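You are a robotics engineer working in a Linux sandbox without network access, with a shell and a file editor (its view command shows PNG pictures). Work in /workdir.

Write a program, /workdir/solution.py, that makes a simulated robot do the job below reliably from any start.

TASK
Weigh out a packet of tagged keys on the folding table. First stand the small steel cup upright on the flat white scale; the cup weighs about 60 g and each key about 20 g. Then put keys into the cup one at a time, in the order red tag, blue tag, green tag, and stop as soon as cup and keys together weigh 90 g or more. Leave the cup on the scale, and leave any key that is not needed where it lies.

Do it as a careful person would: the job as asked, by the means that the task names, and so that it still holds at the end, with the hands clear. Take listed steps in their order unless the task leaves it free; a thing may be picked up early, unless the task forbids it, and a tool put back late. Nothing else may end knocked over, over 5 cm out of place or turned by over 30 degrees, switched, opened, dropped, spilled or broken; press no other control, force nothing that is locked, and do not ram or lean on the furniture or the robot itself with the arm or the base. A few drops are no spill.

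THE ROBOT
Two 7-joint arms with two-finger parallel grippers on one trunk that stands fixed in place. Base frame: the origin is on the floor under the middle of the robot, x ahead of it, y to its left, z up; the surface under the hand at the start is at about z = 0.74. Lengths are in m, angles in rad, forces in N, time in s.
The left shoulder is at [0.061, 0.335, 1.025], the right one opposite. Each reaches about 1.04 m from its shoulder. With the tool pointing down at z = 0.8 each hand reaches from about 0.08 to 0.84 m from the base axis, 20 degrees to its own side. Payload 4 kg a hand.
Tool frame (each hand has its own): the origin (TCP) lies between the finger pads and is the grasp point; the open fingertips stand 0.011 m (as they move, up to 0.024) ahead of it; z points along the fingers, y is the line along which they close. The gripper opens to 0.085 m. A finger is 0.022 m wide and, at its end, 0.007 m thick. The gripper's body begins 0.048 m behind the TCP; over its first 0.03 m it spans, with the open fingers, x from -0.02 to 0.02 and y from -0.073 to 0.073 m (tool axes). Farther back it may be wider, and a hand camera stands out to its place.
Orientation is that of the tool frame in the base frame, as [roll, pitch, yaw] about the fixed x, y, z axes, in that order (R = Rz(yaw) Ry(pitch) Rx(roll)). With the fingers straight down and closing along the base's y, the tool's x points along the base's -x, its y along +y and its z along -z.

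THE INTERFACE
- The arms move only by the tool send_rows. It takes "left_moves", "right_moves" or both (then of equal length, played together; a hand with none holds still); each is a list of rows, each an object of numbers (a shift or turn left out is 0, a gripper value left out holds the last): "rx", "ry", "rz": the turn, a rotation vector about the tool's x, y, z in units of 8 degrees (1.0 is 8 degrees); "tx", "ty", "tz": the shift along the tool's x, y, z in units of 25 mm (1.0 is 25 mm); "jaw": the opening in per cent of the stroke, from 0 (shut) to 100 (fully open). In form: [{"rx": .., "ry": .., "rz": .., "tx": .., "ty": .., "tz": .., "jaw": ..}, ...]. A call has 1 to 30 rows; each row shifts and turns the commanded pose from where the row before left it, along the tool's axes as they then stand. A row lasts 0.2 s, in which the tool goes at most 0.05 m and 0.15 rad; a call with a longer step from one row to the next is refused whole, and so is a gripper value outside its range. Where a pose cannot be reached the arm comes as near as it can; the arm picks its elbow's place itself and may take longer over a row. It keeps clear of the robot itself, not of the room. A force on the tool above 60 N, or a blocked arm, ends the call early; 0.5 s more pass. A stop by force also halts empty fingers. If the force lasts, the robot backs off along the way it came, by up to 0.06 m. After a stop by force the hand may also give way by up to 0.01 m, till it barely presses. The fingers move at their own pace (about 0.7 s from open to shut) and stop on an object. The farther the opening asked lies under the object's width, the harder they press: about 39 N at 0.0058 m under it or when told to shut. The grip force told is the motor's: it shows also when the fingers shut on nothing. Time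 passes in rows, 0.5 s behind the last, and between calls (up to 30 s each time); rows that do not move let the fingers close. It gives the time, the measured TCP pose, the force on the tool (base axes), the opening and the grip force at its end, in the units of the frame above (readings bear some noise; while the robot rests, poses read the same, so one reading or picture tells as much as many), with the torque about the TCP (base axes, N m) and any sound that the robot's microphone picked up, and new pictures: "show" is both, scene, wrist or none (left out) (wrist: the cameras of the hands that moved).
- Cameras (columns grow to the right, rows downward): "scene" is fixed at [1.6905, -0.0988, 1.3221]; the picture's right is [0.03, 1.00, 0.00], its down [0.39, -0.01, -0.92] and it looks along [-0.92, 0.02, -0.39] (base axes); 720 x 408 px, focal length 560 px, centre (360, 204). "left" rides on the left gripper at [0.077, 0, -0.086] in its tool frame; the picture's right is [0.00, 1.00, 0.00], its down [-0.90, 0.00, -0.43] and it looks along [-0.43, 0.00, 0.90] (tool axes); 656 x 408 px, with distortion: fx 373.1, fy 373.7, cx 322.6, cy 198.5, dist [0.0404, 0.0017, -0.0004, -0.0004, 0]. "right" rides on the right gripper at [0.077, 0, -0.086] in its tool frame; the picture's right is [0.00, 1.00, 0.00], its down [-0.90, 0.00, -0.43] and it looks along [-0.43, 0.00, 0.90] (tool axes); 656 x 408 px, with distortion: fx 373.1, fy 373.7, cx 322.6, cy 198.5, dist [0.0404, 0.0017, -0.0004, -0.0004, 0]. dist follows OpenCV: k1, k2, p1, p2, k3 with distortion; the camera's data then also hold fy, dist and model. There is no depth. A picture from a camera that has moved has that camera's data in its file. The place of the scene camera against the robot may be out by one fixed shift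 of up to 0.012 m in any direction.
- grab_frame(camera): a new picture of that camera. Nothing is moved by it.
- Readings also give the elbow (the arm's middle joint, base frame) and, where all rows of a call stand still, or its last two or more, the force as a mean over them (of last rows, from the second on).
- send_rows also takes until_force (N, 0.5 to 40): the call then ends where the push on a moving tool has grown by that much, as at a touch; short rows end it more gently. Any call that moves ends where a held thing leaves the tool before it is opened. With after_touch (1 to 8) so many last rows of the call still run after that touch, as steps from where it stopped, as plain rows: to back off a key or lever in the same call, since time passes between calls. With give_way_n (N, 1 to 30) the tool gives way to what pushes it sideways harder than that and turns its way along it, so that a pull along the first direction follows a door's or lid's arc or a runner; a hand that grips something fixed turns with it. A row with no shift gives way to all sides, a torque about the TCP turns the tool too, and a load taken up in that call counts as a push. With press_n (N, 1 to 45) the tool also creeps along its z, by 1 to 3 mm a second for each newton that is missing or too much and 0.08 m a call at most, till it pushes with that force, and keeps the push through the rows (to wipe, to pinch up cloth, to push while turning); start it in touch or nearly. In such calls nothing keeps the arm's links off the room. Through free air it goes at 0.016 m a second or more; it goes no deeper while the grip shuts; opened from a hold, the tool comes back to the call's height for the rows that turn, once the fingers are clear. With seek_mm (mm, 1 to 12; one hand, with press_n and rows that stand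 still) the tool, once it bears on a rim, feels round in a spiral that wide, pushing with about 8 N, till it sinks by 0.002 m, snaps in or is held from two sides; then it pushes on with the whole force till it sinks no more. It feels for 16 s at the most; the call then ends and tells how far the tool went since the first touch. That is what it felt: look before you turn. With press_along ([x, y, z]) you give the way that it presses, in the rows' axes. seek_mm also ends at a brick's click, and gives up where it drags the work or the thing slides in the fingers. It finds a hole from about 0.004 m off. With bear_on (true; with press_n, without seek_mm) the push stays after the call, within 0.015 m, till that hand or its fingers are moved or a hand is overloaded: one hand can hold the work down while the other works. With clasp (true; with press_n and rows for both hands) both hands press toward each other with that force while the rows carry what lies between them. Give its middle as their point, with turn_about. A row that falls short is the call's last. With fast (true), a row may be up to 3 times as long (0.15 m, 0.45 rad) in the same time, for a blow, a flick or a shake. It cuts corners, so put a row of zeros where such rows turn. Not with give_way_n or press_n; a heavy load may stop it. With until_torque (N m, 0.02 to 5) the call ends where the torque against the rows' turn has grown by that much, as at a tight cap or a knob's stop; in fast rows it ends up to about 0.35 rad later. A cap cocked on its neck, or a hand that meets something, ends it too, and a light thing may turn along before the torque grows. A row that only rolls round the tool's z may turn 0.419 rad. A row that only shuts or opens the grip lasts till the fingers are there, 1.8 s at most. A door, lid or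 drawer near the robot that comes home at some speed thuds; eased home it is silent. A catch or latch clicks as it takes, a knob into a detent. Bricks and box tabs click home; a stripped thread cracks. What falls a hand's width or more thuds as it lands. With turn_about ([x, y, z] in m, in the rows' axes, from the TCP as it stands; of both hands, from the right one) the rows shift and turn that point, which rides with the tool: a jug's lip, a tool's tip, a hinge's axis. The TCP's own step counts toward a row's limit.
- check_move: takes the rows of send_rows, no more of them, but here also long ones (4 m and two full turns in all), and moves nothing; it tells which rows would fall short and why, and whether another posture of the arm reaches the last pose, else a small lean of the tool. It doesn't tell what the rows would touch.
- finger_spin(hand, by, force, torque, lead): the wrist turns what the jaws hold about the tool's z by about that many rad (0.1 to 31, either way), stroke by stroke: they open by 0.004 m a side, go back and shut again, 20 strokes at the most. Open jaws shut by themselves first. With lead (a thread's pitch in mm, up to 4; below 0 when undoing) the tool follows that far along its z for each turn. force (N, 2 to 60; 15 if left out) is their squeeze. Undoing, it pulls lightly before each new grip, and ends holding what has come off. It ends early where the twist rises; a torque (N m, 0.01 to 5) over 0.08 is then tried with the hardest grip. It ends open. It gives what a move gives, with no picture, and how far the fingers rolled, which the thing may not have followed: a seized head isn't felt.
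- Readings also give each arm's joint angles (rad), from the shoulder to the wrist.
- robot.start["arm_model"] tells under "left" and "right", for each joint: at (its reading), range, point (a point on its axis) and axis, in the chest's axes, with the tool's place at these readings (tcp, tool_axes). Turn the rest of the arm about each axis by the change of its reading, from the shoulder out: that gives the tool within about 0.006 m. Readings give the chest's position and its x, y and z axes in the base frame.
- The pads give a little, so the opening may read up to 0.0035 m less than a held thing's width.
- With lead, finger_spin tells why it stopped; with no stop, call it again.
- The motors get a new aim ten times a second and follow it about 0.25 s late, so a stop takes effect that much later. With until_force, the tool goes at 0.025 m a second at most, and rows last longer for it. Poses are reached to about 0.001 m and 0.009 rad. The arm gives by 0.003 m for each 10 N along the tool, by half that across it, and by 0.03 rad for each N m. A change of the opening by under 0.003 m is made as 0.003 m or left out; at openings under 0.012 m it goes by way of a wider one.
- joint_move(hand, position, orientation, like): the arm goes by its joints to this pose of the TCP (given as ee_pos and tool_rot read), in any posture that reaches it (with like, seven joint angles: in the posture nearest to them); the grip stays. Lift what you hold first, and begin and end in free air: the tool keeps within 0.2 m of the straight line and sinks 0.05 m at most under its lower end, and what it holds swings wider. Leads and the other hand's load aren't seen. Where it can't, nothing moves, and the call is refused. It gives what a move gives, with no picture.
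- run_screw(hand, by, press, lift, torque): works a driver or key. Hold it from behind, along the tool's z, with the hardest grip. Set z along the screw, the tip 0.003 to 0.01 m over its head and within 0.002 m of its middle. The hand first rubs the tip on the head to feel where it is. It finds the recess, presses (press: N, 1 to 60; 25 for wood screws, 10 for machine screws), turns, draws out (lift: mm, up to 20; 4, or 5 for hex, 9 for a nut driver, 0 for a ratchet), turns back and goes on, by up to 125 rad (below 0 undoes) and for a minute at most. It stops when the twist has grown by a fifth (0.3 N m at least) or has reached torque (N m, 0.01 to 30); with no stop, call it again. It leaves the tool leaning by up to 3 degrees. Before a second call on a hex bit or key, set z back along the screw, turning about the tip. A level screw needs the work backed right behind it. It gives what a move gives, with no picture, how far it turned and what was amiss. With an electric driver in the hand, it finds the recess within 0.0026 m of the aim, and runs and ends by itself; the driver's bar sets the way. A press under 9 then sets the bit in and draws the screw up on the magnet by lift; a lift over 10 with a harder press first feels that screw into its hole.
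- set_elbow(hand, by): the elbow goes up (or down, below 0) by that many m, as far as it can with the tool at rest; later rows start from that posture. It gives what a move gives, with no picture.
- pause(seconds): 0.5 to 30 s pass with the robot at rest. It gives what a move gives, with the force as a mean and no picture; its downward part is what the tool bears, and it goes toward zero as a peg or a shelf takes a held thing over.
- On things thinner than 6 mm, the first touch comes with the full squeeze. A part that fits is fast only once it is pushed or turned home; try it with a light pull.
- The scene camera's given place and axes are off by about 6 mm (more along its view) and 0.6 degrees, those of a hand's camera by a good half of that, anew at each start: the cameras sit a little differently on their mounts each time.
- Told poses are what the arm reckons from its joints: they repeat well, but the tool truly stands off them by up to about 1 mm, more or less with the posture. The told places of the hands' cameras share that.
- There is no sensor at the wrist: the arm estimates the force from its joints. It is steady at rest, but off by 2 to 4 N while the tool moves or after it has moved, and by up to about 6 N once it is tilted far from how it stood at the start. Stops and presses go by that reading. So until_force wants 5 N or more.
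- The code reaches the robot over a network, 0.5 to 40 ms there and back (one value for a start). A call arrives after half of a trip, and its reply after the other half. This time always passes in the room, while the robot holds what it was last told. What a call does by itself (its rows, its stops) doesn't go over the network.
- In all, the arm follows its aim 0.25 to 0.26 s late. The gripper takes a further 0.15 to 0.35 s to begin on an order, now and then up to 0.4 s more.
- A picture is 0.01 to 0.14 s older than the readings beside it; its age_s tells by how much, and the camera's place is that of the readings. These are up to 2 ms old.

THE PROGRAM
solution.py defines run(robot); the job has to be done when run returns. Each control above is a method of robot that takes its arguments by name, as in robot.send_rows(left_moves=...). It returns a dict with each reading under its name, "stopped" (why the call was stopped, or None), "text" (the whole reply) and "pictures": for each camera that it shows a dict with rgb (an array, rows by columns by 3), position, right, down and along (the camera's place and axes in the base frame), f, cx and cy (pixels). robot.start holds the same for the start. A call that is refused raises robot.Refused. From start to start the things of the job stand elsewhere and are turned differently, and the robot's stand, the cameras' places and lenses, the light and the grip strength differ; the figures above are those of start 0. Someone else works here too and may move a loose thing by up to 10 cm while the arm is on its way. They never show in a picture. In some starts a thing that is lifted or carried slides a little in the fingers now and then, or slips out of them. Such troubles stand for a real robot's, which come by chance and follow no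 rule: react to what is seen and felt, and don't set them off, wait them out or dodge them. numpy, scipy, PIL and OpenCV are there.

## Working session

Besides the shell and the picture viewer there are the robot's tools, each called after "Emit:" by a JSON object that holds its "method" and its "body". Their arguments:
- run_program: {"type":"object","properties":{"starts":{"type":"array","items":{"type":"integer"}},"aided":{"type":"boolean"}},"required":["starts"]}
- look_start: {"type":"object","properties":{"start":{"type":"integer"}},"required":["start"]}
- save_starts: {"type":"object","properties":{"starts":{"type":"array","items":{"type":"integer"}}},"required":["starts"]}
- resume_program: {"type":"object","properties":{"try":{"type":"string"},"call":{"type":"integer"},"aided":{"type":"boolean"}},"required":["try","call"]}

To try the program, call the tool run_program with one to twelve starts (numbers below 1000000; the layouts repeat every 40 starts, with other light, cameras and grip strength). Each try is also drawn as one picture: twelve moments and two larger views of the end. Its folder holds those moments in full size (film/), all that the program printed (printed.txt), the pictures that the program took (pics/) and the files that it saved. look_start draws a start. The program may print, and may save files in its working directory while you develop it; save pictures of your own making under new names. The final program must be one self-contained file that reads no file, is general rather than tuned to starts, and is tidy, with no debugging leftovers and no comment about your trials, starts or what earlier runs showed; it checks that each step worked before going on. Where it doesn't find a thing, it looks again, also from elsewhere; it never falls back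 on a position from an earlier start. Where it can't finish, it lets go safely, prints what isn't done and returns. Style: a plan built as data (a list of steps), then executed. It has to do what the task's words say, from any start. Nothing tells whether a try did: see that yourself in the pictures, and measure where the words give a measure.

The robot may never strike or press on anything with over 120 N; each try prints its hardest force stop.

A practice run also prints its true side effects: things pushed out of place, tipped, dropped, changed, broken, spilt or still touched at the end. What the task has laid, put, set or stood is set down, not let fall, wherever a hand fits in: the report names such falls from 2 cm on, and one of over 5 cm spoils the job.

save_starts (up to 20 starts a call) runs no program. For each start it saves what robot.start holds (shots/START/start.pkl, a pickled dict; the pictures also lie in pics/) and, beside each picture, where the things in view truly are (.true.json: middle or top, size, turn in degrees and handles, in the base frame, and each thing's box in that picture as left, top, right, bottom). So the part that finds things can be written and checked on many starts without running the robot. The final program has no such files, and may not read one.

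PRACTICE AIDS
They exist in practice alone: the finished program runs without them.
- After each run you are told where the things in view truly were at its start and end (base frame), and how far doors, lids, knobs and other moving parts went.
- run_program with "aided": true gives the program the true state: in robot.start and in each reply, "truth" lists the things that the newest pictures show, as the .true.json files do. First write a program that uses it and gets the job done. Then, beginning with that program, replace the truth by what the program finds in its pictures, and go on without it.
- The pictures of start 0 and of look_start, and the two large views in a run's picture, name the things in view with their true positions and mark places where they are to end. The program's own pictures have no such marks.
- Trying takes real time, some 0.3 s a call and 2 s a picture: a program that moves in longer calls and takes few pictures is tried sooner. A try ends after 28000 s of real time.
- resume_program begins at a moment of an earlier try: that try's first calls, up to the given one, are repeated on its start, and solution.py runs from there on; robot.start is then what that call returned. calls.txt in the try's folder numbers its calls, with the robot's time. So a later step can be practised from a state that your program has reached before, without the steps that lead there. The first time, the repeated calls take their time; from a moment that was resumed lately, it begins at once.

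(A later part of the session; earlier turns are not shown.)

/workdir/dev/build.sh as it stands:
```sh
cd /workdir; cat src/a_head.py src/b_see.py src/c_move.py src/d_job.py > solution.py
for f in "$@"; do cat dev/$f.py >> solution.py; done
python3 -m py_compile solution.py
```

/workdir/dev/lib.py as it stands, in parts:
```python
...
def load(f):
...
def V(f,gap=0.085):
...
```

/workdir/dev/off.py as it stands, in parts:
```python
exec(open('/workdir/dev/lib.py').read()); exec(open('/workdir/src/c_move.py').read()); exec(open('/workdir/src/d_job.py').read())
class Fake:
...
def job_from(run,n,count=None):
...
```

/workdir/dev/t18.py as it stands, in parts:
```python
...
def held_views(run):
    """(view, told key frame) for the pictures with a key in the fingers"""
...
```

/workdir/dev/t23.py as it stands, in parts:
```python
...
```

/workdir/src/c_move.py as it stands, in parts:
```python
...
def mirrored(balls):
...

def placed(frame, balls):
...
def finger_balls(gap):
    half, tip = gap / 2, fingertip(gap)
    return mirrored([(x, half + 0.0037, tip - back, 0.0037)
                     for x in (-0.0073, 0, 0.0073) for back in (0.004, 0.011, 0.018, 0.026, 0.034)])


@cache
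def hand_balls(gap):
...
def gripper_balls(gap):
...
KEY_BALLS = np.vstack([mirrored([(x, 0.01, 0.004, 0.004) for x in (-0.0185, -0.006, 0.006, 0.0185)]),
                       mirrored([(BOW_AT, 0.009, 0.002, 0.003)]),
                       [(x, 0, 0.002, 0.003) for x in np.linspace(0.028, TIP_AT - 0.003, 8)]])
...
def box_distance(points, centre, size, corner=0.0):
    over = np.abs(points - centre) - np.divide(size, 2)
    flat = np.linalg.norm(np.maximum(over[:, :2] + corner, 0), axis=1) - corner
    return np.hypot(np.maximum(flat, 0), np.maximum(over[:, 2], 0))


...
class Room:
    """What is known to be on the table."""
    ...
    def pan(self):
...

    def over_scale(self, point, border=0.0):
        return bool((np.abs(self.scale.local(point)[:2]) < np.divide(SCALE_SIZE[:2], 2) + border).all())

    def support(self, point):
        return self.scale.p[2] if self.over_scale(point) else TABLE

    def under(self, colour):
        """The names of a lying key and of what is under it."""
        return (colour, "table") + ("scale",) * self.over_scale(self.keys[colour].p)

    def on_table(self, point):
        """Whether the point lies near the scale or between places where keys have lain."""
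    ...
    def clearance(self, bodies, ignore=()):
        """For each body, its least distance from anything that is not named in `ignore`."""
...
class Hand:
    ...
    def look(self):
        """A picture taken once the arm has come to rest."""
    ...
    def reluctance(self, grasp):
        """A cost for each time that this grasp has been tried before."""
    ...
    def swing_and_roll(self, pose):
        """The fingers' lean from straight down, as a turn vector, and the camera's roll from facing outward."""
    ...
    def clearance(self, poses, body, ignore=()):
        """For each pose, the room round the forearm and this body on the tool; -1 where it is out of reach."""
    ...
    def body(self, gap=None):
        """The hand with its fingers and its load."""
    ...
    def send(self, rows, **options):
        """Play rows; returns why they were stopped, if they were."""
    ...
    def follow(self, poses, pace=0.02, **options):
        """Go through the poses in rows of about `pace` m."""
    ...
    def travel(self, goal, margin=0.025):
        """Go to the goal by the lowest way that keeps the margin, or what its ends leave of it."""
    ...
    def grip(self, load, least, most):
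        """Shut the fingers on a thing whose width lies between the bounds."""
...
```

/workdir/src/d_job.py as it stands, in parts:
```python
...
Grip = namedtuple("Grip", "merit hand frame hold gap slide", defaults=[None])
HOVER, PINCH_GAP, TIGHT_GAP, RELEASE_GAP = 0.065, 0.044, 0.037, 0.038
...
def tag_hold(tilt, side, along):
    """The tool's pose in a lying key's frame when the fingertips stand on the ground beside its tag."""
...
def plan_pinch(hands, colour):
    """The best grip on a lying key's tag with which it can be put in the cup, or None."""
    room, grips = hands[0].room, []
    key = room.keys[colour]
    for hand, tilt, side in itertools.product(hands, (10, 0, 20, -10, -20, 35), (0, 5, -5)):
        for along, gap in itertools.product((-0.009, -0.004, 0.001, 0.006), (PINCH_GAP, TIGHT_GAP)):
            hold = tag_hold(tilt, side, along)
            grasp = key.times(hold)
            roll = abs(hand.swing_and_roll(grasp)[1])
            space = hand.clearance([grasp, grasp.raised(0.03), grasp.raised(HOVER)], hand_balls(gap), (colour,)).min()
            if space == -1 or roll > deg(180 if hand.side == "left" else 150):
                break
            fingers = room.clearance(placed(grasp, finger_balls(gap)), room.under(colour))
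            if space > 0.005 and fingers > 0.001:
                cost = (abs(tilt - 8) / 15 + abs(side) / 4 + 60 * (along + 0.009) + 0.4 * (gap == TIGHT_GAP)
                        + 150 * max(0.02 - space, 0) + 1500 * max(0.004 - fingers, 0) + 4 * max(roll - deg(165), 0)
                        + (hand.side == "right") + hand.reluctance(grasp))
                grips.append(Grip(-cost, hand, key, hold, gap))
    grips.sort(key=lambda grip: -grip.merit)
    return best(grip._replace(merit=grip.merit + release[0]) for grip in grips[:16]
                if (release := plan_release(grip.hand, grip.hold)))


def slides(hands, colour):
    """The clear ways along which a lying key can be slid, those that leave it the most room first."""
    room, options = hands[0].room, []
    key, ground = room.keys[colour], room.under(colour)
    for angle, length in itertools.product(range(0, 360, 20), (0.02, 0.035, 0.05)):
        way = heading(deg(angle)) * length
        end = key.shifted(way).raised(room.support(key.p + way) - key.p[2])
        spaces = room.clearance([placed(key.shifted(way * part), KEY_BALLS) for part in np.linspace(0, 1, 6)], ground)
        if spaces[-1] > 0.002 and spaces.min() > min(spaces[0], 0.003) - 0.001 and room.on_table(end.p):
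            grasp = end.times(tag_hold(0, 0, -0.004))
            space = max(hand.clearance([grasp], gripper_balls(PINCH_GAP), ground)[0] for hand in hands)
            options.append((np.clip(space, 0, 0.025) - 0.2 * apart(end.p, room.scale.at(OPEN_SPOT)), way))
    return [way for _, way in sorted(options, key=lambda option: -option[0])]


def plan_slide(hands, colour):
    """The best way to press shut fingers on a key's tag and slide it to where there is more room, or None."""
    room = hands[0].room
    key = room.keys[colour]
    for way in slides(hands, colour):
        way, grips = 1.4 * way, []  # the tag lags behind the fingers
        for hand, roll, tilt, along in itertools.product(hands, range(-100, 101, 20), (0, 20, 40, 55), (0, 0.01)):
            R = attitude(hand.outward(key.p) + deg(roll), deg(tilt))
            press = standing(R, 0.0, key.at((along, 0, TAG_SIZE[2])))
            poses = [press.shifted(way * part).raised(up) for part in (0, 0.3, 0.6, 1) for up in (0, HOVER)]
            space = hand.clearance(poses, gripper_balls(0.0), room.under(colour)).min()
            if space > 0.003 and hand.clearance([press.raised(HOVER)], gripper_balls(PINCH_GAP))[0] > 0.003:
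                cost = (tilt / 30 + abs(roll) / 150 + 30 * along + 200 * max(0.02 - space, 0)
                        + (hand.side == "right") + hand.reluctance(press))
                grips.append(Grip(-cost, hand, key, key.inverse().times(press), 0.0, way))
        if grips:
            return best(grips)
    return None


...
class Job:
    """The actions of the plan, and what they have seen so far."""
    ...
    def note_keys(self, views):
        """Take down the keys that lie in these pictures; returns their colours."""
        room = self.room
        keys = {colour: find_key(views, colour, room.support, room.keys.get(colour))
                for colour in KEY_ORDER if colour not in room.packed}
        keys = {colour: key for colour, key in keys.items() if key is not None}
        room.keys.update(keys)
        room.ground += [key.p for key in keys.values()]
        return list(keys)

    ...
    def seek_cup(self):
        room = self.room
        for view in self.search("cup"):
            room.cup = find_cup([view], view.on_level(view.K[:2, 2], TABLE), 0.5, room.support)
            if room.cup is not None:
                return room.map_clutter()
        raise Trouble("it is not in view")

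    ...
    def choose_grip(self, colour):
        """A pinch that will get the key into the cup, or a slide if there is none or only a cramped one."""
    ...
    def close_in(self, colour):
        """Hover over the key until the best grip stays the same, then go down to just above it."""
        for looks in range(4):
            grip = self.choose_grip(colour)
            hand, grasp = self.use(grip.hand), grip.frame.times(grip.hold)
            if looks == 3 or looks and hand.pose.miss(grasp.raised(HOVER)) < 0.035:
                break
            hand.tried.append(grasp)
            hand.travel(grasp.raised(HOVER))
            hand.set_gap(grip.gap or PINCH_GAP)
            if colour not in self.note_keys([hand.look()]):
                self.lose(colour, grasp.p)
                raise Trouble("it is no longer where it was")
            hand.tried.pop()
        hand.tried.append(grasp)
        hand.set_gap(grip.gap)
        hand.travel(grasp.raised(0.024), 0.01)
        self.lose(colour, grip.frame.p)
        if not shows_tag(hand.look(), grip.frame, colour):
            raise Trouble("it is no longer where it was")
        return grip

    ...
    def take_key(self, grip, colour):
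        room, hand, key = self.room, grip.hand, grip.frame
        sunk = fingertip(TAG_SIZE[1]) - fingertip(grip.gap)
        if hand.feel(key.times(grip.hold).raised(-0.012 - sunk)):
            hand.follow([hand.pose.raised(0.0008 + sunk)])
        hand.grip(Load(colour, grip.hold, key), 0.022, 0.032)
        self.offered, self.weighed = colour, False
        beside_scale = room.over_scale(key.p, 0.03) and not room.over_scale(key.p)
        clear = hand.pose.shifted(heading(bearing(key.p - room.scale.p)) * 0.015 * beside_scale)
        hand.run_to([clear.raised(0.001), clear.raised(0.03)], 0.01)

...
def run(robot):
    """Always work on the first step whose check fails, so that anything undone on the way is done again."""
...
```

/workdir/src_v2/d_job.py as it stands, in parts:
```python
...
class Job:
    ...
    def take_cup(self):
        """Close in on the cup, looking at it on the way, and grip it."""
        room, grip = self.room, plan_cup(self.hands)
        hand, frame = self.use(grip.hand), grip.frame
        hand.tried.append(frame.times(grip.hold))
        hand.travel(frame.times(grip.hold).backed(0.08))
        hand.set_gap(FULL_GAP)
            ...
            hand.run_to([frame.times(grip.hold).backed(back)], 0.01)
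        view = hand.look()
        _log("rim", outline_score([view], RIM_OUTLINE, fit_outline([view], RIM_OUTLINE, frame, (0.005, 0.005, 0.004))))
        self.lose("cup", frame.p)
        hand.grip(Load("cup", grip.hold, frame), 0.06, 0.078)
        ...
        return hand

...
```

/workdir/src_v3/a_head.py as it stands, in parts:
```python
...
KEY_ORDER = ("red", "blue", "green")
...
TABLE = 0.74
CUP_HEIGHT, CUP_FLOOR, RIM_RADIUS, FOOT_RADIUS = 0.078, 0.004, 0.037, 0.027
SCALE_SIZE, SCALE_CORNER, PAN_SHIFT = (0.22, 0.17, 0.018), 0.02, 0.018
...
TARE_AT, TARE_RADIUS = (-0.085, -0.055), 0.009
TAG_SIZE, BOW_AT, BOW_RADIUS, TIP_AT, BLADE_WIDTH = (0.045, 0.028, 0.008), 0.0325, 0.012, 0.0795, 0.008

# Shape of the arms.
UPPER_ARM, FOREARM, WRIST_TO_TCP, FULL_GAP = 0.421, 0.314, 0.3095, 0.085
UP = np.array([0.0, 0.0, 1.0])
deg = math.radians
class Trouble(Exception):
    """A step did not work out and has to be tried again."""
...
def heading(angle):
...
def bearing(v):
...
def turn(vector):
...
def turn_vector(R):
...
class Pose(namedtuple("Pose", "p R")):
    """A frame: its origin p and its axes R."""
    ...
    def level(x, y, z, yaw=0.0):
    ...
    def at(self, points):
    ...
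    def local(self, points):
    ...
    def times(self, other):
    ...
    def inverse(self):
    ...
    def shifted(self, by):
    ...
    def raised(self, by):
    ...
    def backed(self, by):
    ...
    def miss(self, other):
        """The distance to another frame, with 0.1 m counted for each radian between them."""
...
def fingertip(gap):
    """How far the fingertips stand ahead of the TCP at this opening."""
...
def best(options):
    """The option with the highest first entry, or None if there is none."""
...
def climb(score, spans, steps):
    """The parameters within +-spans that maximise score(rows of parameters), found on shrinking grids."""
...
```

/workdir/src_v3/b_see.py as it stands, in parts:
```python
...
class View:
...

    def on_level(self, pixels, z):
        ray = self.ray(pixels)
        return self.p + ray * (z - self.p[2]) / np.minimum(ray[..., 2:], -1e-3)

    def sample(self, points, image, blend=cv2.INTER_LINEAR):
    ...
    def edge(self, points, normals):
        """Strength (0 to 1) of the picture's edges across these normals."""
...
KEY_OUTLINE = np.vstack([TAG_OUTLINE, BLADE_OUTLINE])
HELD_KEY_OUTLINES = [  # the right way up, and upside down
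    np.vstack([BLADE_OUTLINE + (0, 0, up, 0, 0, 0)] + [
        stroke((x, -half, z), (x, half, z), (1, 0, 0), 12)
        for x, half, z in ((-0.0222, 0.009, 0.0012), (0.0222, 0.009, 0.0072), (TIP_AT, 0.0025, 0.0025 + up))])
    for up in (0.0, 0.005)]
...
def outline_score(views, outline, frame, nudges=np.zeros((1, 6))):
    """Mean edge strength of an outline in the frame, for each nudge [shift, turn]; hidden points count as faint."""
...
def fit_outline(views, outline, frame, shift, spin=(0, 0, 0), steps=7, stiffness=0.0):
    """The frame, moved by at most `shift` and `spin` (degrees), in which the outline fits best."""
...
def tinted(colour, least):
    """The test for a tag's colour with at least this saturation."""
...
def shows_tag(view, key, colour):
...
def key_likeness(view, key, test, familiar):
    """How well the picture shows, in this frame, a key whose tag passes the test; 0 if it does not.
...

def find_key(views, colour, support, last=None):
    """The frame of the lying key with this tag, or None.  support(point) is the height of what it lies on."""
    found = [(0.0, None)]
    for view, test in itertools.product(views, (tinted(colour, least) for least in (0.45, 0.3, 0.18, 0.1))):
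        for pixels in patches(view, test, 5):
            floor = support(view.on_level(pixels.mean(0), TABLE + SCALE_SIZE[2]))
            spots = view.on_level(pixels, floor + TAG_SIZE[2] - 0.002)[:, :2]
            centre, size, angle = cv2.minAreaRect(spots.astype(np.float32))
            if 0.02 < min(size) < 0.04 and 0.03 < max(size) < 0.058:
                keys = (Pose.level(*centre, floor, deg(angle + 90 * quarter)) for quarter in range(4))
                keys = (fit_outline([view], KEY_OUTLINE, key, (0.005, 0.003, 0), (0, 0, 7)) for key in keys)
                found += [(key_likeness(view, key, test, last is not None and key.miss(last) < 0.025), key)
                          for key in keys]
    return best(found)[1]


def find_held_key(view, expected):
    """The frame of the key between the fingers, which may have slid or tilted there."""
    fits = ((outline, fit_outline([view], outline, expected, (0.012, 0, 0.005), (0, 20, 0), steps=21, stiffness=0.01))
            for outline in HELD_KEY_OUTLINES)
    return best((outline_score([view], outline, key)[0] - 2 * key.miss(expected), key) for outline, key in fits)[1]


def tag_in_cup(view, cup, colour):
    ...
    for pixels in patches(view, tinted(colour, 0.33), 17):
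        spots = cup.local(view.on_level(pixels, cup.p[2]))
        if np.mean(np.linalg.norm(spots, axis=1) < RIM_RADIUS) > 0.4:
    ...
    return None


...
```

View /workdir/view/m1.png

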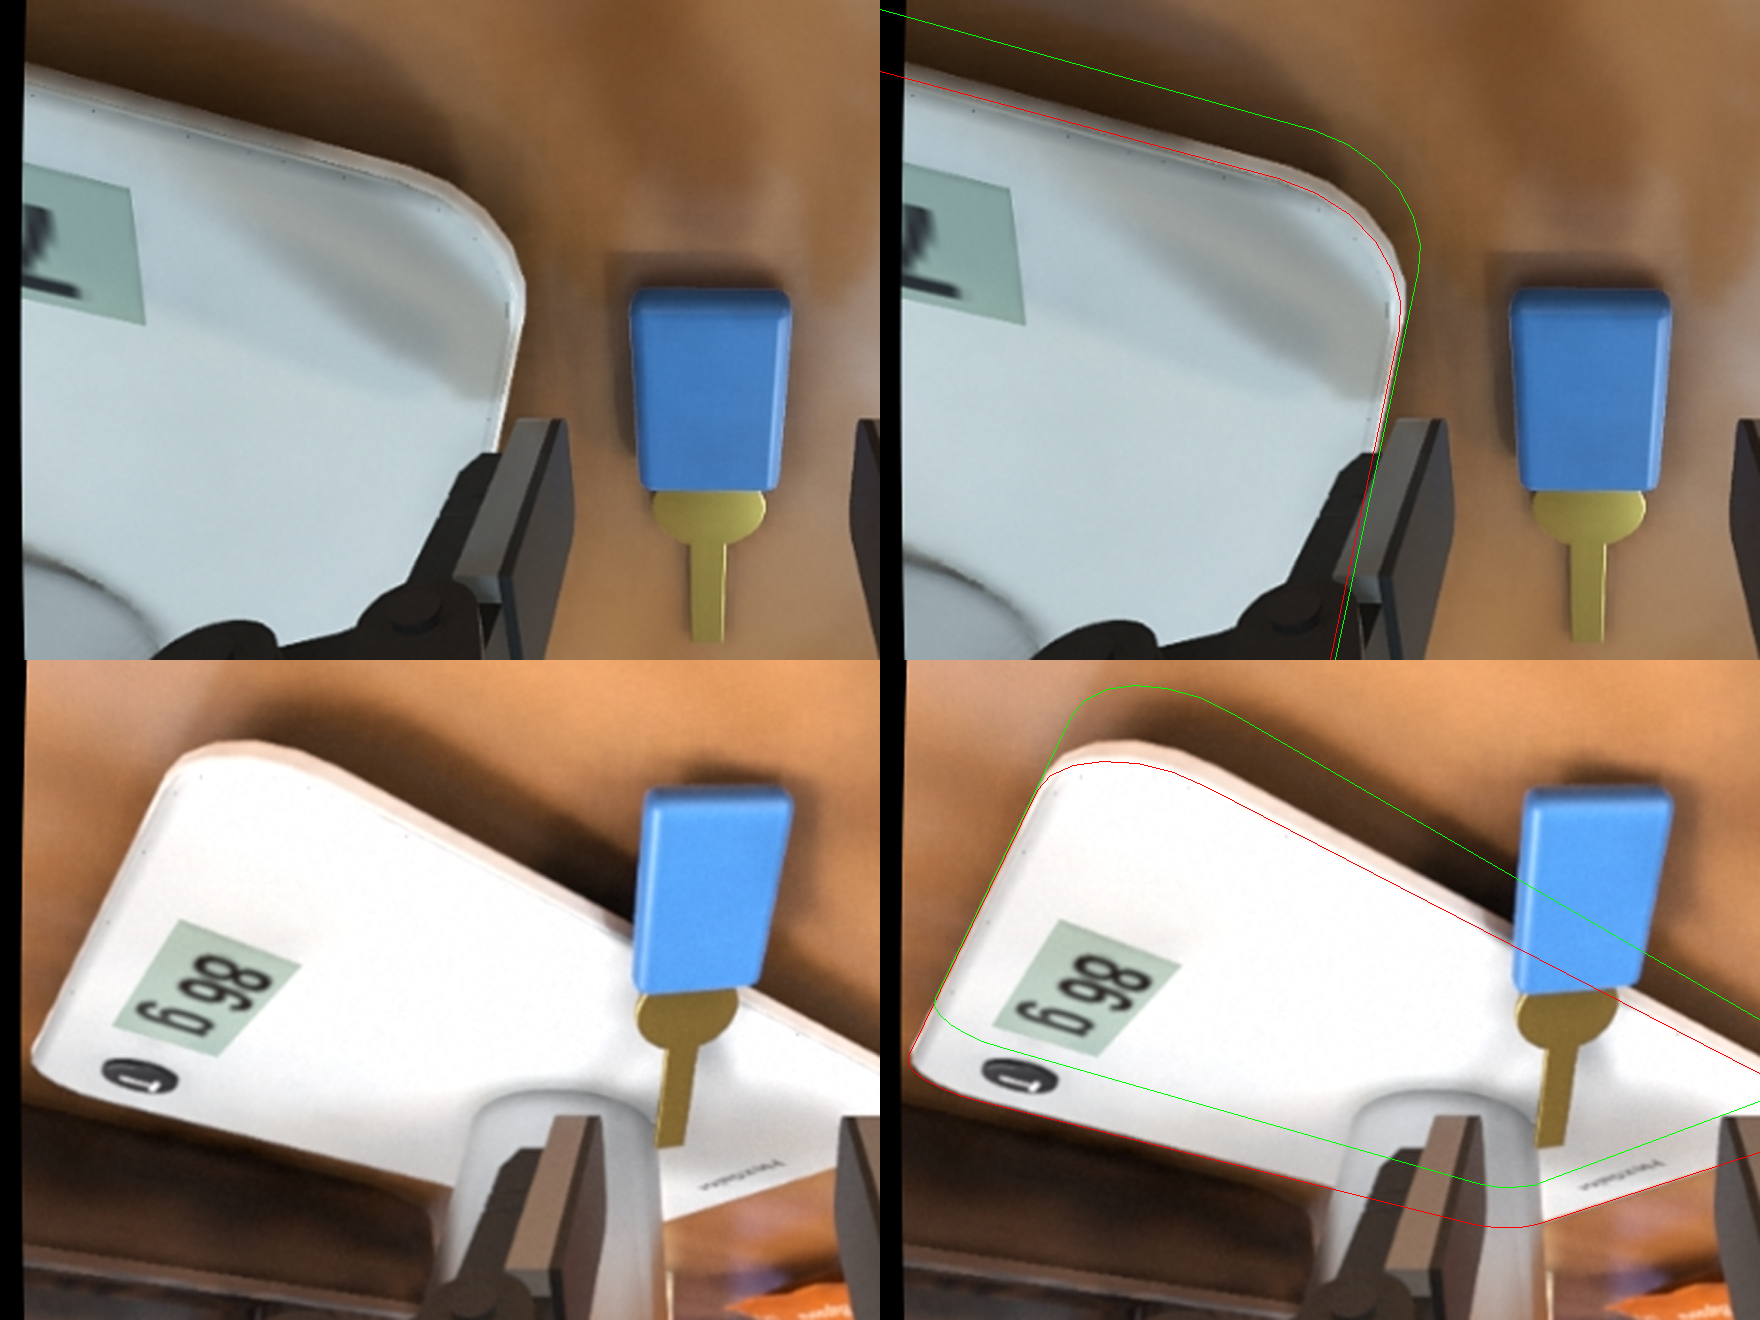

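```bash
cd /workdir && python3 - <<'E'
def edit(p, *pairs):
    s=open(p).read()
    for a,b in pairs:
        assert s.count(a)==1,(p,a,s.count(a))
        s=s.replace(a,b)
    open(p,'w').write(s)
edit('src/a_head.py',
("""(0.045, 0.028, 0.008), 0.0325, 0.012, 0.0795, 0.008
""","""(0.045, 0.028, 0.008), 0.0325, 0.012, 0.0795, 0.008
BALANCE_AT = 0.01
"""))
edit('src/b_see.py',
("""    def on_level(self, pixels, z):
        ray = self.ray(pixels)
        return self.p + ray * (z - self.p[2]) / np.minimum(ray[..., 2:], -1e-3)
""","""    def on_plane(self, pixels, frame):
        \"\"\"Where the pixels' rays meet the frame's xy plane, in that frame.\"\"\"
        eye, ray = frame.local(self.p), self.ray(pixels) @ frame.R
        return eye - ray * eye[2] / np.minimum(ray[..., 2:], -1e-3)
"""),
("spots = cup.local(view.on_level(pixels, cup.p[2]))","spots = view.on_plane(pixels, cup)"),
('''def find_key(views, colour, support, last=None):
    """The frame of the lying key with this tag, or None.  support(point) is the height of what it lies on."""
    found = [(0.0, None)]
    for view, test in itertools.product(views, (tinted(colour, least) for least in (0.45, 0.3, 0.18, 0.1))):
        for pixels in patches(view, test, 5):
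            floor = support(view.on_level(pixels.mean(0), TABLE + SCALE_SIZE[2]))
            spots = view.on_level(pixels, floor + TAG_SIZE[2] - 0.002)[:, :2]
            centre, size, angle = cv2.minAreaRect(spots.astype(np.float32))
            if 0.02 < min(size) < 0.04 and 0.03 < max(size) < 0.058:
                keys = (Pose.level(*centre, floor, deg(angle + 90 * quarter)) for quarter in range(4))
                keys = (fit_outline([view], KEY_OUTLINE, key, (0.005, 0.003, 0), (0, 0, 7)) for key in keys)
                found += [(key_likeness(view, key, test, last is not None and key.miss(last) < 0.025), key)
                          for key in keys]
    return best(found)[1]
''','''def centre_on_tag(view, pixels, key):
    """The key's frame, moved in its own plane so that the tag covers the pixels; None if their size does not suit."""
    spots = view.on_plane(pixels, key.backed(0.002 - TAG_SIZE[2]))[:, :2]
    centre, size, angle = cv2.minAreaRect(spots.astype(np.float32))
    if 0.018 < min(size) < 0.042 and 0.028 < max(size) < 0.062:
        return key.times(Pose.level(*centre, 0, deg((angle + 45) % 90 - 45)))
    return None


def resting_keys(view, pixels, settle):
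    """The frames in which a key can rest whose tag covers these pixels."""
    keys, pixels = [], cv2.convexHull(pixels)[:, 0]
    for floor, quarter in itertools.product((TABLE, TABLE + SCALE_SIZE[2]), range(4)):
        key = centre_on_tag(view, pixels, Pose.level(0, 0, floor, deg(90 * quarter)))
        for _ in range(3):
            key = key and centre_on_tag(view, pixels, settle(key))
        if key and all(key.miss(other) > 0.002 for other in keys):
            keys.append(key)
    return keys


def find_key(views, colour, settle, last=None):
    """The frame of the lying key with this tag, or None.  settle(frame) lays a key on what is under it."""
    found = [(0.0, None)]
    for view, test in itertools.product(views, (tinted(colour, least) for least in (0.45, 0.3, 0.18, 0.1))):
        for key in (key for pixels in patches(view, test, 5) for key in resting_keys(view, pixels, settle)):
            key = fit_outline([view], KEY_OUTLINE, key, (0.005, 0.003, 0), (0, 0, 7))
            found.append((key_likeness(view, key, test, last is not None and key.miss(last) < 0.025), key))
    return best(found)[1]
'''),
('''    fits = ((outline, fit_outline([view], outline, expected, (0.012, 0, 0.005), (0, 20, 0), steps=21, stiffness=0.01))
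            for outline in HELD_KEY_OUTLINES)
    return best((outline_score([view], outline, key)[0] - 2 * key.miss(expected), key) for outline, key in fits)[1]
''','''    fits = []
    for outline, swing in itertools.product(HELD_KEY_OUTLINES, (0, 20)):
        key = expected.times(Pose(np.array([-1e-4, 0, -2e-4]) * swing, turn((0, deg(swing), 0))))
        key = fit_outline([view], outline, key, (0.012, 0, 0.005), (0, 12, 0), steps=15, stiffness=0.01)
        fits.append((outline_score([view], outline, key)[0] - 2 * key.miss(expected), key))
    return best(fits)[1]
'''))
edit('src/c_move.py',
('''    half, tip = gap / 2, fingertip(gap)
    return mirrored([(x, half + 0.0037, tip - back, 0.0037)
                     for x in (-0.0073, 0, 0.0073) for back in (0.004, 0.011, 0.018, 0.026, 0.034)])
''','''    half, tip = gap / 2, fingertip(gap)
    pad = [(x, half + 0.0037, tip - back, 0.0037)
           for x in (-0.0073, 0, 0.0073) for back in (0.004, 0.011, 0.018, 0.026, 0.034)]
    link = [(x, half + 0.0105, tip - back, 0.004) for x in (-0.004, 0.004) for back in (0.01, 0.016, 0.022)]
    return mirrored(pad + link)
'''),
('''    flat = np.linalg.norm(np.maximum(over[:, :2] + corner, 0), axis=1) - corner
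    return np.hypot(np.maximum(flat, 0), np.maximum(over[:, 2], 0))
''','''    flat = np.linalg.norm(np.maximum(over[..., :2] + corner, 0), axis=-1) - corner
    return np.hypot(np.maximum(flat, 0), np.maximum(over[..., 2], 0))
'''),
('''    def over_scale(self, point, border=0.0):
        return bool((np.abs(self.scale.local(point)[:2]) < np.divide(SCALE_SIZE[:2], 2) + border).all())

    def support(self, point):
        return self.scale.p[2] if self.over_scale(point) else TABLE

    def under(self, colour):
        """The names of a lying key and of what is under it."""
        return (colour, "table") + ("scale",) * self.over_scale(self.keys[colour].p)
''','''    def over_scale(self, points, border=0.0):
        return box_distance(self.scale.local(points) * (1, 1, 0), 0, SCALE_SIZE, SCALE_CORNER) <= border

    def support(self, points):
        return TABLE + SCALE_SIZE[2] * self.over_scale(points)

    def under(self, key):
        """The level frame on the ground under a key's tag, and the names of what that ground is."""
        names = ("table", "scale") if self.over_scale(key.p) else ("table",)
        return Pose.level(*key.p[:2], self.support(key.p), key.yaw), names

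    def settle(self, key):
        """The frame in which a key comes to rest at this place: flat, or leaning on the scale's edge."""
        ground, sole = self.under(key)[0], KEY_OUTLINE[:, :3] * (1, 1, 0)
        if np.ptp(self.support(ground.at(sole))) == 0:
            return ground

        def propped(tilts):
            axes = ground.R @ Rotation.from_euler("xy", tilts).as_matrix()
            points = ground.p + sole @ axes.transpose(0, 2, 1)
            return axes, (self.support(points) - points[..., 2]).max(1)

        def lowness(tilts):
            axes, lifts = propped(tilts)
            return -lifts - BALANCE_AT * axes[:, 2, 0]

        (R,), (lift,) = propped([climb(lowness, (0.7, 0.5), 13)])
        return Pose(ground.p + UP * lift, R)
'''))
edit('src/d_job.py',
('''    key = room.keys[colour]
    for hand, tilt, side in''','''    key = room.keys[colour]
    ground, names = room.under(key)
    for hand, tilt, side in'''),
('''            hold = tag_hold(tilt, side, along)
            grasp = key.times(hold)
''','''            grasp = ground.times(tag_hold(tilt, side, along))
'''),
("finger_balls(gap)), room.under(colour))","finger_balls(gap)), (colour, *names))"),
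('''                        + (hand.side == "right") + hand.reluctance(grasp))
                grips.append(Grip(-cost, hand, key, hold, gap))
''','''                        + 10 * abs(key.R[2, 1]) + (hand.side == "right") + hand.reluctance(grasp))
                grips.append(Grip(-cost, hand, key, key.inverse().times(grasp), gap))
'''),
('''    key, ground = room.keys[colour], room.under(colour)
''','''    key = room.keys[colour]
    touched = (colour, "table", "scale") if key.p[2] > TABLE + 0.001 else (colour, "table")
'''),
('''        end = key.shifted(way).raised(room.support(key.p + way) - key.p[2])
        spaces = room.clearance([placed(key.shifted(way * part), KEY_BALLS) for part in np.linspace(0, 1, 6)], ground)
        if spaces[-1] > 0.002 and spaces.min() > min(spaces[0], 0.003) - 0.001 and room.on_table(end.p):
            grasp = end.times(tag_hold(0, 0, -0.004))
            space = max(hand.clearance([grasp], gripper_balls(PINCH_GAP), ground)[0] for hand in hands)
''','''        path = [key] + [room.settle(key.shifted(way * part)) for part in np.linspace(0.2, 1, 5)]
        spaces = room.clearance([placed(frame, KEY_BALLS) for frame in path], touched)
        clear = spaces[-1] > 0.002 and spaces.min() > min(spaces[0], 0.003) - 0.001
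        if clear and max(frame.p[2] for frame in path) < key.p[2] + 0.002 and room.on_table(path[-1].p):
            end, names = room.under(path[-1])
            grasp = end.times(tag_hold(0, 0, -0.004))
            space = max(hand.clearance([grasp], gripper_balls(PINCH_GAP), (colour, *names))[0] for hand in hands)
'''),
("gripper_balls(0.0), room.under(colour)).min()","gripper_balls(0.0), (colour, *room.under(key)[1])).min()"),
("find_key(views, colour, room.support,","find_key(views, colour, room.settle,"),
("view.on_level(view.K[:2, 2], TABLE)","view.on_plane(view.K[:2, 2], Pose.level(0, 0, TABLE))"),
('''            if colour not in self.note_keys([hand.look()]):
''','''            view = hand.look()
            if colour not in self.note_keys([view]) and not shows_tag(view, grip.frame, colour):
'''),
("heading(bearing(key.p - room.scale.p)) * 0.015 * beside_scale","heading(bearing(key.p - room.scale.p)) * 0.015 * beside_scale "[:-1]))
E
sh dev/build.sh; awk 'length>120{print FILENAME": "FNR": "length}' solution.py; cat dev/t16.py
cat > dev/t28.py <<'E'
exec(open('/workdir/dev/off.py').read())
r=Room(); r.scale=Pose.level(0.82,-0.07,0.758); ims=[]
for n in (145,149,154,161,165,172,177,184,188,195,199,206,210,217):
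    f=f'runs/015_start110/pics/{n}_left.png'; v=V(f,0.037 if n in (154,165,177,188,199,210) else 0.085); t=time.time(); k=find_key([v],'blue',r.settle); t=time.time()-t
    print(n,f'{t:.2f}',k and (k.at((0.0285,0,0.004)),np.degrees(Rotation.from_matrix(k.R).as_euler('xyz')).round()))
E
python3 dev/t28.py
```

```text
exec(open('/workdir/dev/off.py').read())
# every hand picture: which keys are found, against the survey's positions
from multiprocessing import Pool
def one(run):
    n=int(run.split('start')[-1]); cnt=6 if '007_' in run else 9
    job=job_from(run,n,cnt); r=job.room; out=[run+' '+str({c:(k.p[:2].round(3).tolist(),round(math.degrees(k.yaw))) for c,k in r.keys.items()})]
    hits=Counter()
    for f in sorted(glob.glob(run+'/pics/*_[lr]*.png')):
        v=V(f,None)
        for c in KEY_ORDER:
            k=find_key([v],c,r.support); k2=find_key([v],c,r.support,r.keys.get(c))
            if k is not None: hits[c]+=1
            if k2 is not None: hits[c+'+']+=1
            if k2 is not None and (c not in r.keys or k2.miss(r.keys[c])>0.02): out.append(f"   odd {os.path.basename(f)} {c} {k2.p.round(3)} {math.degrees(k2.yaw):.0f}")
    out.append('   '+str(dict(hits)))
    return '\n'.join(out)
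if __name__=='__main__':
    cv2.setNumThreads(1)
    with Pool(2) as p:
        for o in p.imap(one,sys.argv[1:]): print(o,flush=True)
145 0.33 None
149 0.40 (array([0.8139, 0.013 , 0.763 ]), array([-12., -20., -55.]))
154 0.16 (array([0.8131, 0.0121, 0.7635]), array([-12., -20., -54.]))
161 0.40 (array([0.8127, 0.0132, 0.7632]), array([-12., -20., -53.]))
165 0.40 (array([0.8124, 0.0126, 0.7633]), array([-13., -20., -53.]))
172 0.41 (array([0.8127, 0.0129, 0.763 ]), array([-12., -20., -53.]))
177 0.16 (array([0.8128, 0.012 , 0.7635]), array([-12., -20., -53.]))
184 0.43 (array([0.8124, 0.0131, 0.7631]), array([-12., -20., -54.]))
188 0.40 (array([0.8125, 0.0127, 0.7633]), array([-12., -20., -54.]))
195 0.36 (array([0.8127, 0.0131, 0.7631]), array([-12., -20., -54.]))
199 0.14 (array([0.8128, 0.0122, 0.7635]), array([-12., -20., -54.]))
206 0.32 (array([0.8125, 0.013 , 0.7632]), array([-12., -20., -53.]))
210 0.32 (array([0.8124, 0.0125, 0.7634]), array([-12., -20., -53.]))
217 0.42 (array([0.8128, 0.013 , 0.7631]), array([-12., -20., -54.]))
```

```bash
cd /workdir && cat > dev/t29.py <<'E'
exec(open('/workdir/dev/t18.py').read().split("if __name__")[0])
from multiprocessing import Pool
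def one(run):
    o=run[5:]
    for f,v,told,l in held_views(run):
        t=time.time(); seen=find_held_key(v,told); t=time.time()-t; d=told.inverse().times(seen)
        old=re.findall(r'\[([^\]]*)\]',l); tip=told.local(seen.at((TIP_AT,0,0)))-(TIP_AT,0,0); ot=np.array(old[1].split(),float)
        col=[c for c in KEY_ORDER if shows_tag(v,seen,c)]
        o+=f" | pitch {np.degrees(turn_vector(d.R))[1]:.0f} tip {tip[0]*1e3:.0f},{tip[2]*1e3:.0f} (old {ot[0]*1e3:.0f},{ot[2]*1e3:.0f}) {col[0][0] if col else 'NONE'}"
    return o+f" {t:.2f}s"
if __name__=='__main__':
    cv2.setNumThreads(1)
    with Pool(2) as p:
        for o in p.imap(one,sys.argv[1:]): print(o,flush=True)
E
python3 dev/t29.py runs/014* runs/015*; python3 dev/t23.py runs/008* runs/009* runs/010* runs/012* runs/013* runs/014* runs/015* | cut -c6-
```

```text
014_start44 | pitch 0 tip -0,-0 (old 0,0) r | pitch 0 tip 2,-2 (old 1,-4) b 0.18s
014_start45 | pitch 1 tip -0,-5 (old -0,-4) r | pitch -0 tip 2,-2 (old 3,-2) b 0.18s
014_start50 | pitch 4 tip 3,-6 (old 1,-7) r | pitch 1 tip 2,-2 (old 0,-4) b 0.18s
014_start51 | pitch -2 tip 2,-1 (old 2,-2) r | pitch 0 tip 2,-2 (old 2,-2) b 0.17s
014_start52 | pitch 0 tip 2,-1 (old 2,-2) r | pitch -0 tip 2,-2 (old 1,-2) b 0.19s
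014_start63 | pitch 3 tip -0,-5 (old -2,-5) r | pitch 1 tip 2,-2 (old -0,-3) b 0.17s
015_start100 | pitch 0 tip 2,-3 (old 2,-3) r | pitch 0 tip 3,-3 (old 3,-3) b 0.17s
015_start101 | pitch 3 tip 2,-7 (old 1,-8) r | pitch 4 tip 0,-6 (old 1,-8) b 0.17s
015_start102 | pitch 1 tip -0,-2 (old -2,-1) r | pitch 1 tip 0,-1 (old 4,-3) b 0.16s
015_start103 | pitch 0 tip 0,-2 (old 2,-2) r | pitch 2 tip -0,-3 (old -0,-3) b 0.19s
015_start104 | pitch 3 tip 2,-5 (old 1,-6) r | pitch 1 tip 3,-1 (old 2,-1) b 0.18s
015_start105 | pitch 0 tip 1,-1 (old 1,-2) r | pitch 0 tip -1,-1 (old -1,-0) b 0.18s
015_start106 | pitch 0 tip 3,-2 (old 4,-2) r | pitch -0 tip 3,-2 (old 2,-2) b 0.18s
015_start107 | pitch 0 tip 3,-2 (old 2,-3) r | pitch 12 tip -2,-21 (old -8,-19) b 0.18s
015_start108 | pitch 13 tip -2,-25 (old -5,-24) r | pitch 3 tip 3,-7 (old 1,-6) b 0.18s
015_start109 | pitch 3 tip 1,-6 (old -1,-6) r | pitch 3 tip 1,-6 (old -1,-5) b 0.17s
015_start110 | pitch 0 tip 3,-3 (old 3,-3) r | pitch 29 tip -20,-42 (old -2,24) b 0.19s
015_start111 | pitch 1 tip 2,-4 (old 1,-3) r | pitch 0 tip 3,-3 (old 2,-3) b 0.17s
008_start1 cup right -1.1 | red right -1.9 0.044 | blue right -2.2 0.044 | green left -2.9 0.044
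008_start12 cup right -1.2 | red left -1.2 0.044 | blue left -2.9 0.044 | green left -3.3 0.044
008_start2 cup right -1.1 | red left -1.2 0.044 | blue left -2.4 0.044 | green left -2.9 0.044
008_start8 cup right -1.1 | red left -4.6 0.044 | blue left -3.4 0.044 | green left -2.9 0.044
009_start13 cup left -1.1 | red left -4.2 0.044 | blue left -2.8 0.044 | green left -2.9 0.044
009_start14 cup right -1.1 | red left -1.9 0.044 | blue left -2.4 0.044 | green left -2.9 0.044
009_start15 cup right -1.1 | red left -2.4 0.044 | blue left -3.4 0.044 | green left -2.9 0.044
009_start16 cup left -0.9 | red left -0.9 0.044 | blue left -2.4 0.044 | green left -2.9 0.044
009_start17 cup right -1.1 | red right -3.2 0.037 | blue left -2.8 0.044 | green left -2.9 0.044
009_start18 cup right -1.1 | red left -2.4 0.044 | blue left -2.8 0.044 | green left -3.3 0.044
009_start19 cup left -0.9 | red left -3.8 0.044 | blue left -2.4 0.044 | green left -2.9 0.044
009_start20 cup right -1.2 | red left -0.9 0.044 | blue left -2.4 0.044 | green left -2.9 0.044
009_start21 cup right -1.1 | red right -1.9 0.044 | blue left -2.4 0.044 | green left -2.9 0.044
009_start22 cup right -1.2 | red left -0.9 0.044 | blue left -2.4 0.044 | green left -2.9 0.044
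009_start23 cup right -1.1 | red right -3.3 0.044 | blue left -4.1 0.044 | green left -3.3 0.044
009_start24 cup right -1.1 | red right -4.6 0.037 | blue left -2.8 0.044 | green left -3.3 0.044
010_start25 cup right -1.3 | red left -0.9 0.044 | blue right -2.8 0.044 | green left -2.9 0.044
010_start26 cup right -1.1 | red right -1.9 0.044 | blue left -2.8 0.044 | green left -3.3 0.044
010_start27 cup right -1.0 | red left -0.9 0.044 | blue right -2.2 0.044 | green left -2.9 0.044
010_start28 cup right -1.1 | red left -1.3 0.044 | blue left -2.4 0.044 | green left -2.9 0.044
010_start29 cup right -1.0 | red none | blue left -5.3 0.037 | green left -2.9 0.044
010_start30 cup right -1.1 | red left -2.3 0.037 | blue left -2.4 0.044 | green left -2.9 0.044
010_start31 cup right -1.1 | red left -2.5 0.044 | blue left -2.4 0.044 | green left -2.9 0.044
010_start32 cup right -1.0 | red left -1.3 0.044 | blue left -2.4 0.044 | green left -2.9 0.044
010_start33 cup right -1.6 | red left -2.7 0.037 | blue left -2.4 0.044 | green left -2.9 0.044
010_start34 cup right -1.1 | red right -4.5 0.044 | blue right -2.2 0.044 | green left -3.3 0.044
010_start35 cup left -0.9 | red left -0.9 0.044 | blue left -2.4 0.044 | green left -2.9 0.044
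010_start36 cup right -1.3 | red left -0.9 0.044 | blue left -2.4 0.044 | green left -3.3 0.044
012_start37 cup left -1.0 | red left -2.0 0.044 | blue left -2.4 0.044 | green left -2.9 0.044
012_start38 cup right -1.0 | red left -2.1 0.044 | blue left -2.4 0.044 | green left -2.9 0.044
013_start3 cup right -1.1 | red right -1.9 0.044 | blue left -2.4 0.044 | green left -2.9 0.044
013_start39 cup right -1.1 | red right -1.9 0.044 | blue left -2.4 0.044 | green left -2.9 0.044
013_start4 cup right -1.2 | red left -0.9 0.044 | blue left -2.4 0.044 | green left -2.9 0.044
013_start5 cup right -1.1 | red left -1.7 0.044 | blue right -3.4 0.044 | green left -2.9 0.044
013_start7 cup right -1.1 | red left -2.0 0.044 | blue left -3.4 0.044 | green left -3.3 0.044
013_start9 cup right -1.1 | red right -1.9 0.044 | blue left -3.4 0.044 | green left -2.9 0.044
014_start44 cup right -1.3 | red left -0.9 0.044 | blue left -2.4 0.044 | green left -2.9 0.044
014_start45 cup right -1.1 | red left -1.5 0.044 | blue right -3.4 0.044 | green left -2.9 0.044
014_start50 cup right -1.1 | red left -3.0 0.037 | blue left -4.7 0.044 | green left -2.9 0.044
014_start51 cup left -0.9 | red left -2.1 0.044 | blue left -2.4 0.044 | green left -2.9 0.044
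014_start52 cup right -1.2 | red left -1.2 0.044 | blue left -2.8 0.044 | green left -3.3 0.044
014_start63 cup right -1.0 | red right -3.7 0.044 | blue left -4.1 0.044 | green left -3.3 0.044
015_start100 cup left -1.0 | red left -0.9 0.044 | blue left -2.4 0.044 | green left -2.9 0.044
015_start101 cup right -1.1 | red right -1.9 0.044 | blue left -2.4 0.044 | green left -2.9 0.044
015_start102 cup left -1.0 | red left -0.9 0.044 | blue left -2.4 0.044 | green left -2.9 0.044
015_start103 cup right -1.2 | red right -3.3 0.044 | blue left -4.1 0.044 | green left -3.3 0.044
015_start104 cup right -1.1 | red right -4.6 0.037 | blue left -2.8 0.044 | green left -3.3 0.044
015_start105 cup left -0.9 | red left -0.9 0.044 | blue right -2.8 0.044 | green left -2.9 0.044
015_start106 cup right -1.1 | red right -1.9 0.044 | blue left -2.8 0.044 | green left -3.3 0.044
015_start107 cup right -1.0 | red left -0.9 0.044 | blue right -2.2 0.044 | green left -2.9 0.044
015_start108 cup right -1.0 | red left -1.3 0.044 | blue left -2.4 0.044 | green left -2.9 0.044
015_start109 cup right -1.0 | red none | blue left -5.4 0.037 | green left -2.9 0.044
015_start110 cup right -0.9 | red left -3.9 0.037 | blue left -2.4 0.044 | green left -2.9 0.044
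015_start111 cup right -0.8 | red left -3.1 0.044 | blue left -2.4 0.044 | green left -2.9 0.044
```

View /workdir/runs/015_start110/pics/145_left.png

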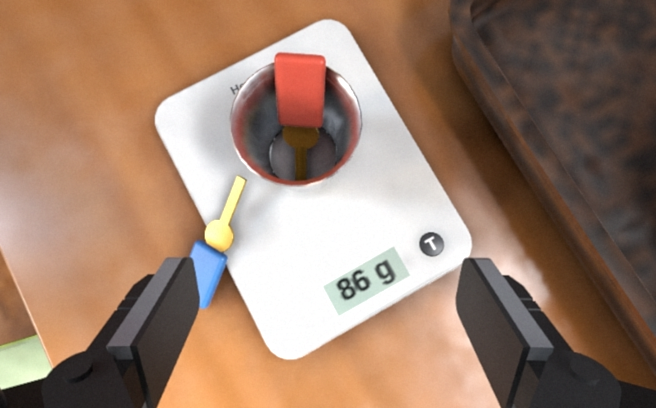

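```bash
cd /workdir && cat > dev/t19.py <<'E'
exec(open('/workdir/dev/off.py').read())
# coverage: random key poses, simulated slides
from multiprocessing import Pool
def one(run):
    n=int(run.split('start')[-1]); job=job_from(run,n); r=job.room; rng=np.random.default_rng(n); out=[]
    r.cup=Pose.level(*(r.pan+UP*CUP_HEIGHT)); base=dict(r.keys); res=Counter(); tmax=0
    for i in range(N):
        r.keys=dict(base); c='red' if i%2 else 'blue'; r.packed={}; job.slid=Counter()
        if c=='blue': r.keys.pop('red'); r.packed={'red':-0.4}
        while True:
            if MODE=='move': p=base[c].p+heading(rng.uniform(0,7))*rng.uniform(0.04,0.1)
            elif MODE=='lean': p=r.scale.at((rng.uniform(-0.18,0.08),rng.uniform(-0.13,0.15),0))
            else: p=r.scale.at((rng.uniform(-0.3,0.1),rng.uniform(-0.1,0.2),0))
            k=r.settle(Pose.level(p[0],p[1],0,rng.uniform(-3.14,3.14))); r.keys[c]=k; tilted=k.R[2,2]<0.995
            if MODE=='lean' and not tilted or MODE=='move' and k.p[2]>0.741: continue
            if r.clearance(placed(k,KEY_BALLS),(c,'table','scale'))>-0.002 and r.scale.local(p)[1]<0.215: break
        k0=k; hist=''
        for j in range(7):
            t=time.time()
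            try: g=job.choose_grip(c)
            except Trouble: hist+='X'; break
            tmax=max(tmax,time.time()-t)
            if g.slide is None: hist+='p'; break
            hist+='s'; k=r.keys[c]=r.settle(r.keys[c].shifted(g.slide/1.4)); job.slid[c]+=1
        res[hist]+=1
        if hist[-1]!='p' or len(hist)>4: out.append(f"   {c} {r.scale.local(k0.p)[:2].round(3)} rpy {np.degrees(Rotation.from_matrix(k0.R).as_euler('xyz')).round()} {hist} end {r.scale.local(k.p)[:2].round(3)}")
    return '\n'.join([f"{run} pan {r.pan.round(2)} {dict(res)} tmax {tmax:.1f}"]+out)
MODE,N=sys.argv[1],int(sys.argv[2])
if __name__=='__main__':
    cv2.setNumThreads(1)
    with Pool(2) as p:
        for o in p.imap(one,sys.argv[3:]): print(o,flush=True)
E
time timeout 560 python3 dev/t19.py lean 24 runs/015_start100 runs/015_start103 runs/015_start109 runs/015_start110
```

```text
runs/015_start100 pan [ 0.84 -0.02  0.76] {'sssp': 4, 'X': 1, 'p': 9, 'ssp': 4, 'sp': 6} tmax 7.2
   red [-0.017 -0.107] rpy [ 16.  10. -81.] X end [-0.017 -0.107]
runs/015_start103 pan [ 0.89 -0.12  0.76] {'p': 7, 'ssssp': 3, 'sp': 7, 'X': 4, 'sssp': 2, 'ssp': 1} tmax 1.3
   red [0.044 0.11 ] rpy [  17.  -13. -143.] ssssp end [-0.153  0.093]
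   red [ 0.077 -0.088] rpy [ -2.  13. -98.] X end [ 0.077 -0.088]
   blue [0.058 0.093] rpy [ 24.   9. 158.] ssssp end [-0.139  0.076]
   blue [-0.    -0.089] rpy [ 13.  11. -44.] X end [-0.    -0.089]
   blue [0.062 0.095] rpy [ 11.  11. 132.] ssssp end [-0.135  0.078]
   red [ 0.017 -0.089] rpy [  6.  12. -65.] X end [ 0.017 -0.089]
   blue [ 0.073 -0.127] rpy [ -1. -13. 134.] X end [ 0.073 -0.127]
runs/015_start109 pan [ 0.79 -0.12  0.76] {'p': 8, 'sp': 10, 'ssssssX': 1, 'X': 2, 'sssp': 1, 'sssssss': 1, 'ssp': 1} tmax 8.5
   red [ 0.058 -0.091] rpy [  1.  12. -80.] ssssssX end [ 0.062 -0.034]
   red [-0.035 -0.1  ] rpy [  4.  11. -67.] X end [-0.035 -0.1  ]
   blue [-0.032 -0.112] rpy [-15. -13. 148.] X end [-0.032 -0.112]
   red [ 0.072 -0.099] rpy [ -9. -24. 107.] sssssss end [ 0.091 -0.092]
runs/015_start110 pan [ 0.84 -0.08  0.76] {'p': 10, 'sssssss': 1, 'X': 5, 'sssp': 3, 'ssp': 2, 'sp': 3} tmax 7.6
   red [ 0.058 -0.079] rpy [  5.  14. -72.] sssssss end [ 0.039 -0.051]
   red [ 0.061 -0.094] rpy [-36. -10. 167.] X end [ 0.061 -0.094]
   red [ 0.04  -0.095] rpy [ -16.   10. -149.] X end [ 0.04  -0.095]
   blue [ 0.035 -0.103] rpy [-18. -17. 140.] X end [ 0.035 -0.103]
   blue [-0.054 -0.104] rpy [  -5.   10. -115.] X end [-0.054 -0.104]
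   blue [ 0.037 -0.076] rpy [  0.  14. -91.] X end [ 0.037 -0.076]
real	2m25.428s
user	4m34.320s
sys	0m2.083s
```

```bash
cd /workdir && cat > dev/chaos2.py <<'E'

_ik = Job.insert_key
_dropped = set()
def _insert(self, hand):
    colour, room = hand.load.name, self.room
    if colour in _dropped:
        return _ik(self, hand)
    _dropped.add(colour)
    rng = np.random.default_rng(int(abs(self.left.mount_error[0]) * 1e7) + len(_dropped))
    mode = rng.choice(["edge", "green", "cup"], p=[0.7, 0.15, 0.15])
    for _ in range(3000):
        yaw = rng.uniform(-3.14, 3.14)
        if mode == "edge":
            spot = room.scale.at((rng.uniform(-0.17, 0.03), rng.uniform(-0.07, 0.14), 0.008))
            if room.settle(Pose.level(*spot, yaw)).R[2, 2] > 0.99: continue
        elif mode == "green":
            spot = room.keys["green"].at((rng.uniform(-0.02, 0.05), rng.uniform(-0.02, 0.02), 0.02))
        else:
            spot = room.cup.p + heading(rng.uniform(1.5, 4)) * rng.uniform(0.05, 0.075) + UP * rng.uniform(-0.04, 0.02)
        key = Pose.level(*spot, yaw)
        pose = key.times(hand.load.hold)
        if hand.clearance([pose], hand.body())[0] > 0.005 and abs(hand.swing_and_roll(pose)[1]) < 2.6:
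            break
    hand.travel(pose, 0.015)
    hand.send([{"jaw": 45}])
    hand.follow([hand.pose.raised(0.04)])
    hand.send([{"jaw": 0}])
    print("dropped", colour, mode, room.scale.local(spot).round(3), round(math.degrees(yaw)))
    raise Trouble("chaos")
Job.insert_key = _insert
E
sh dev/build.sh debug chaos2
```

```text
(no output)
```

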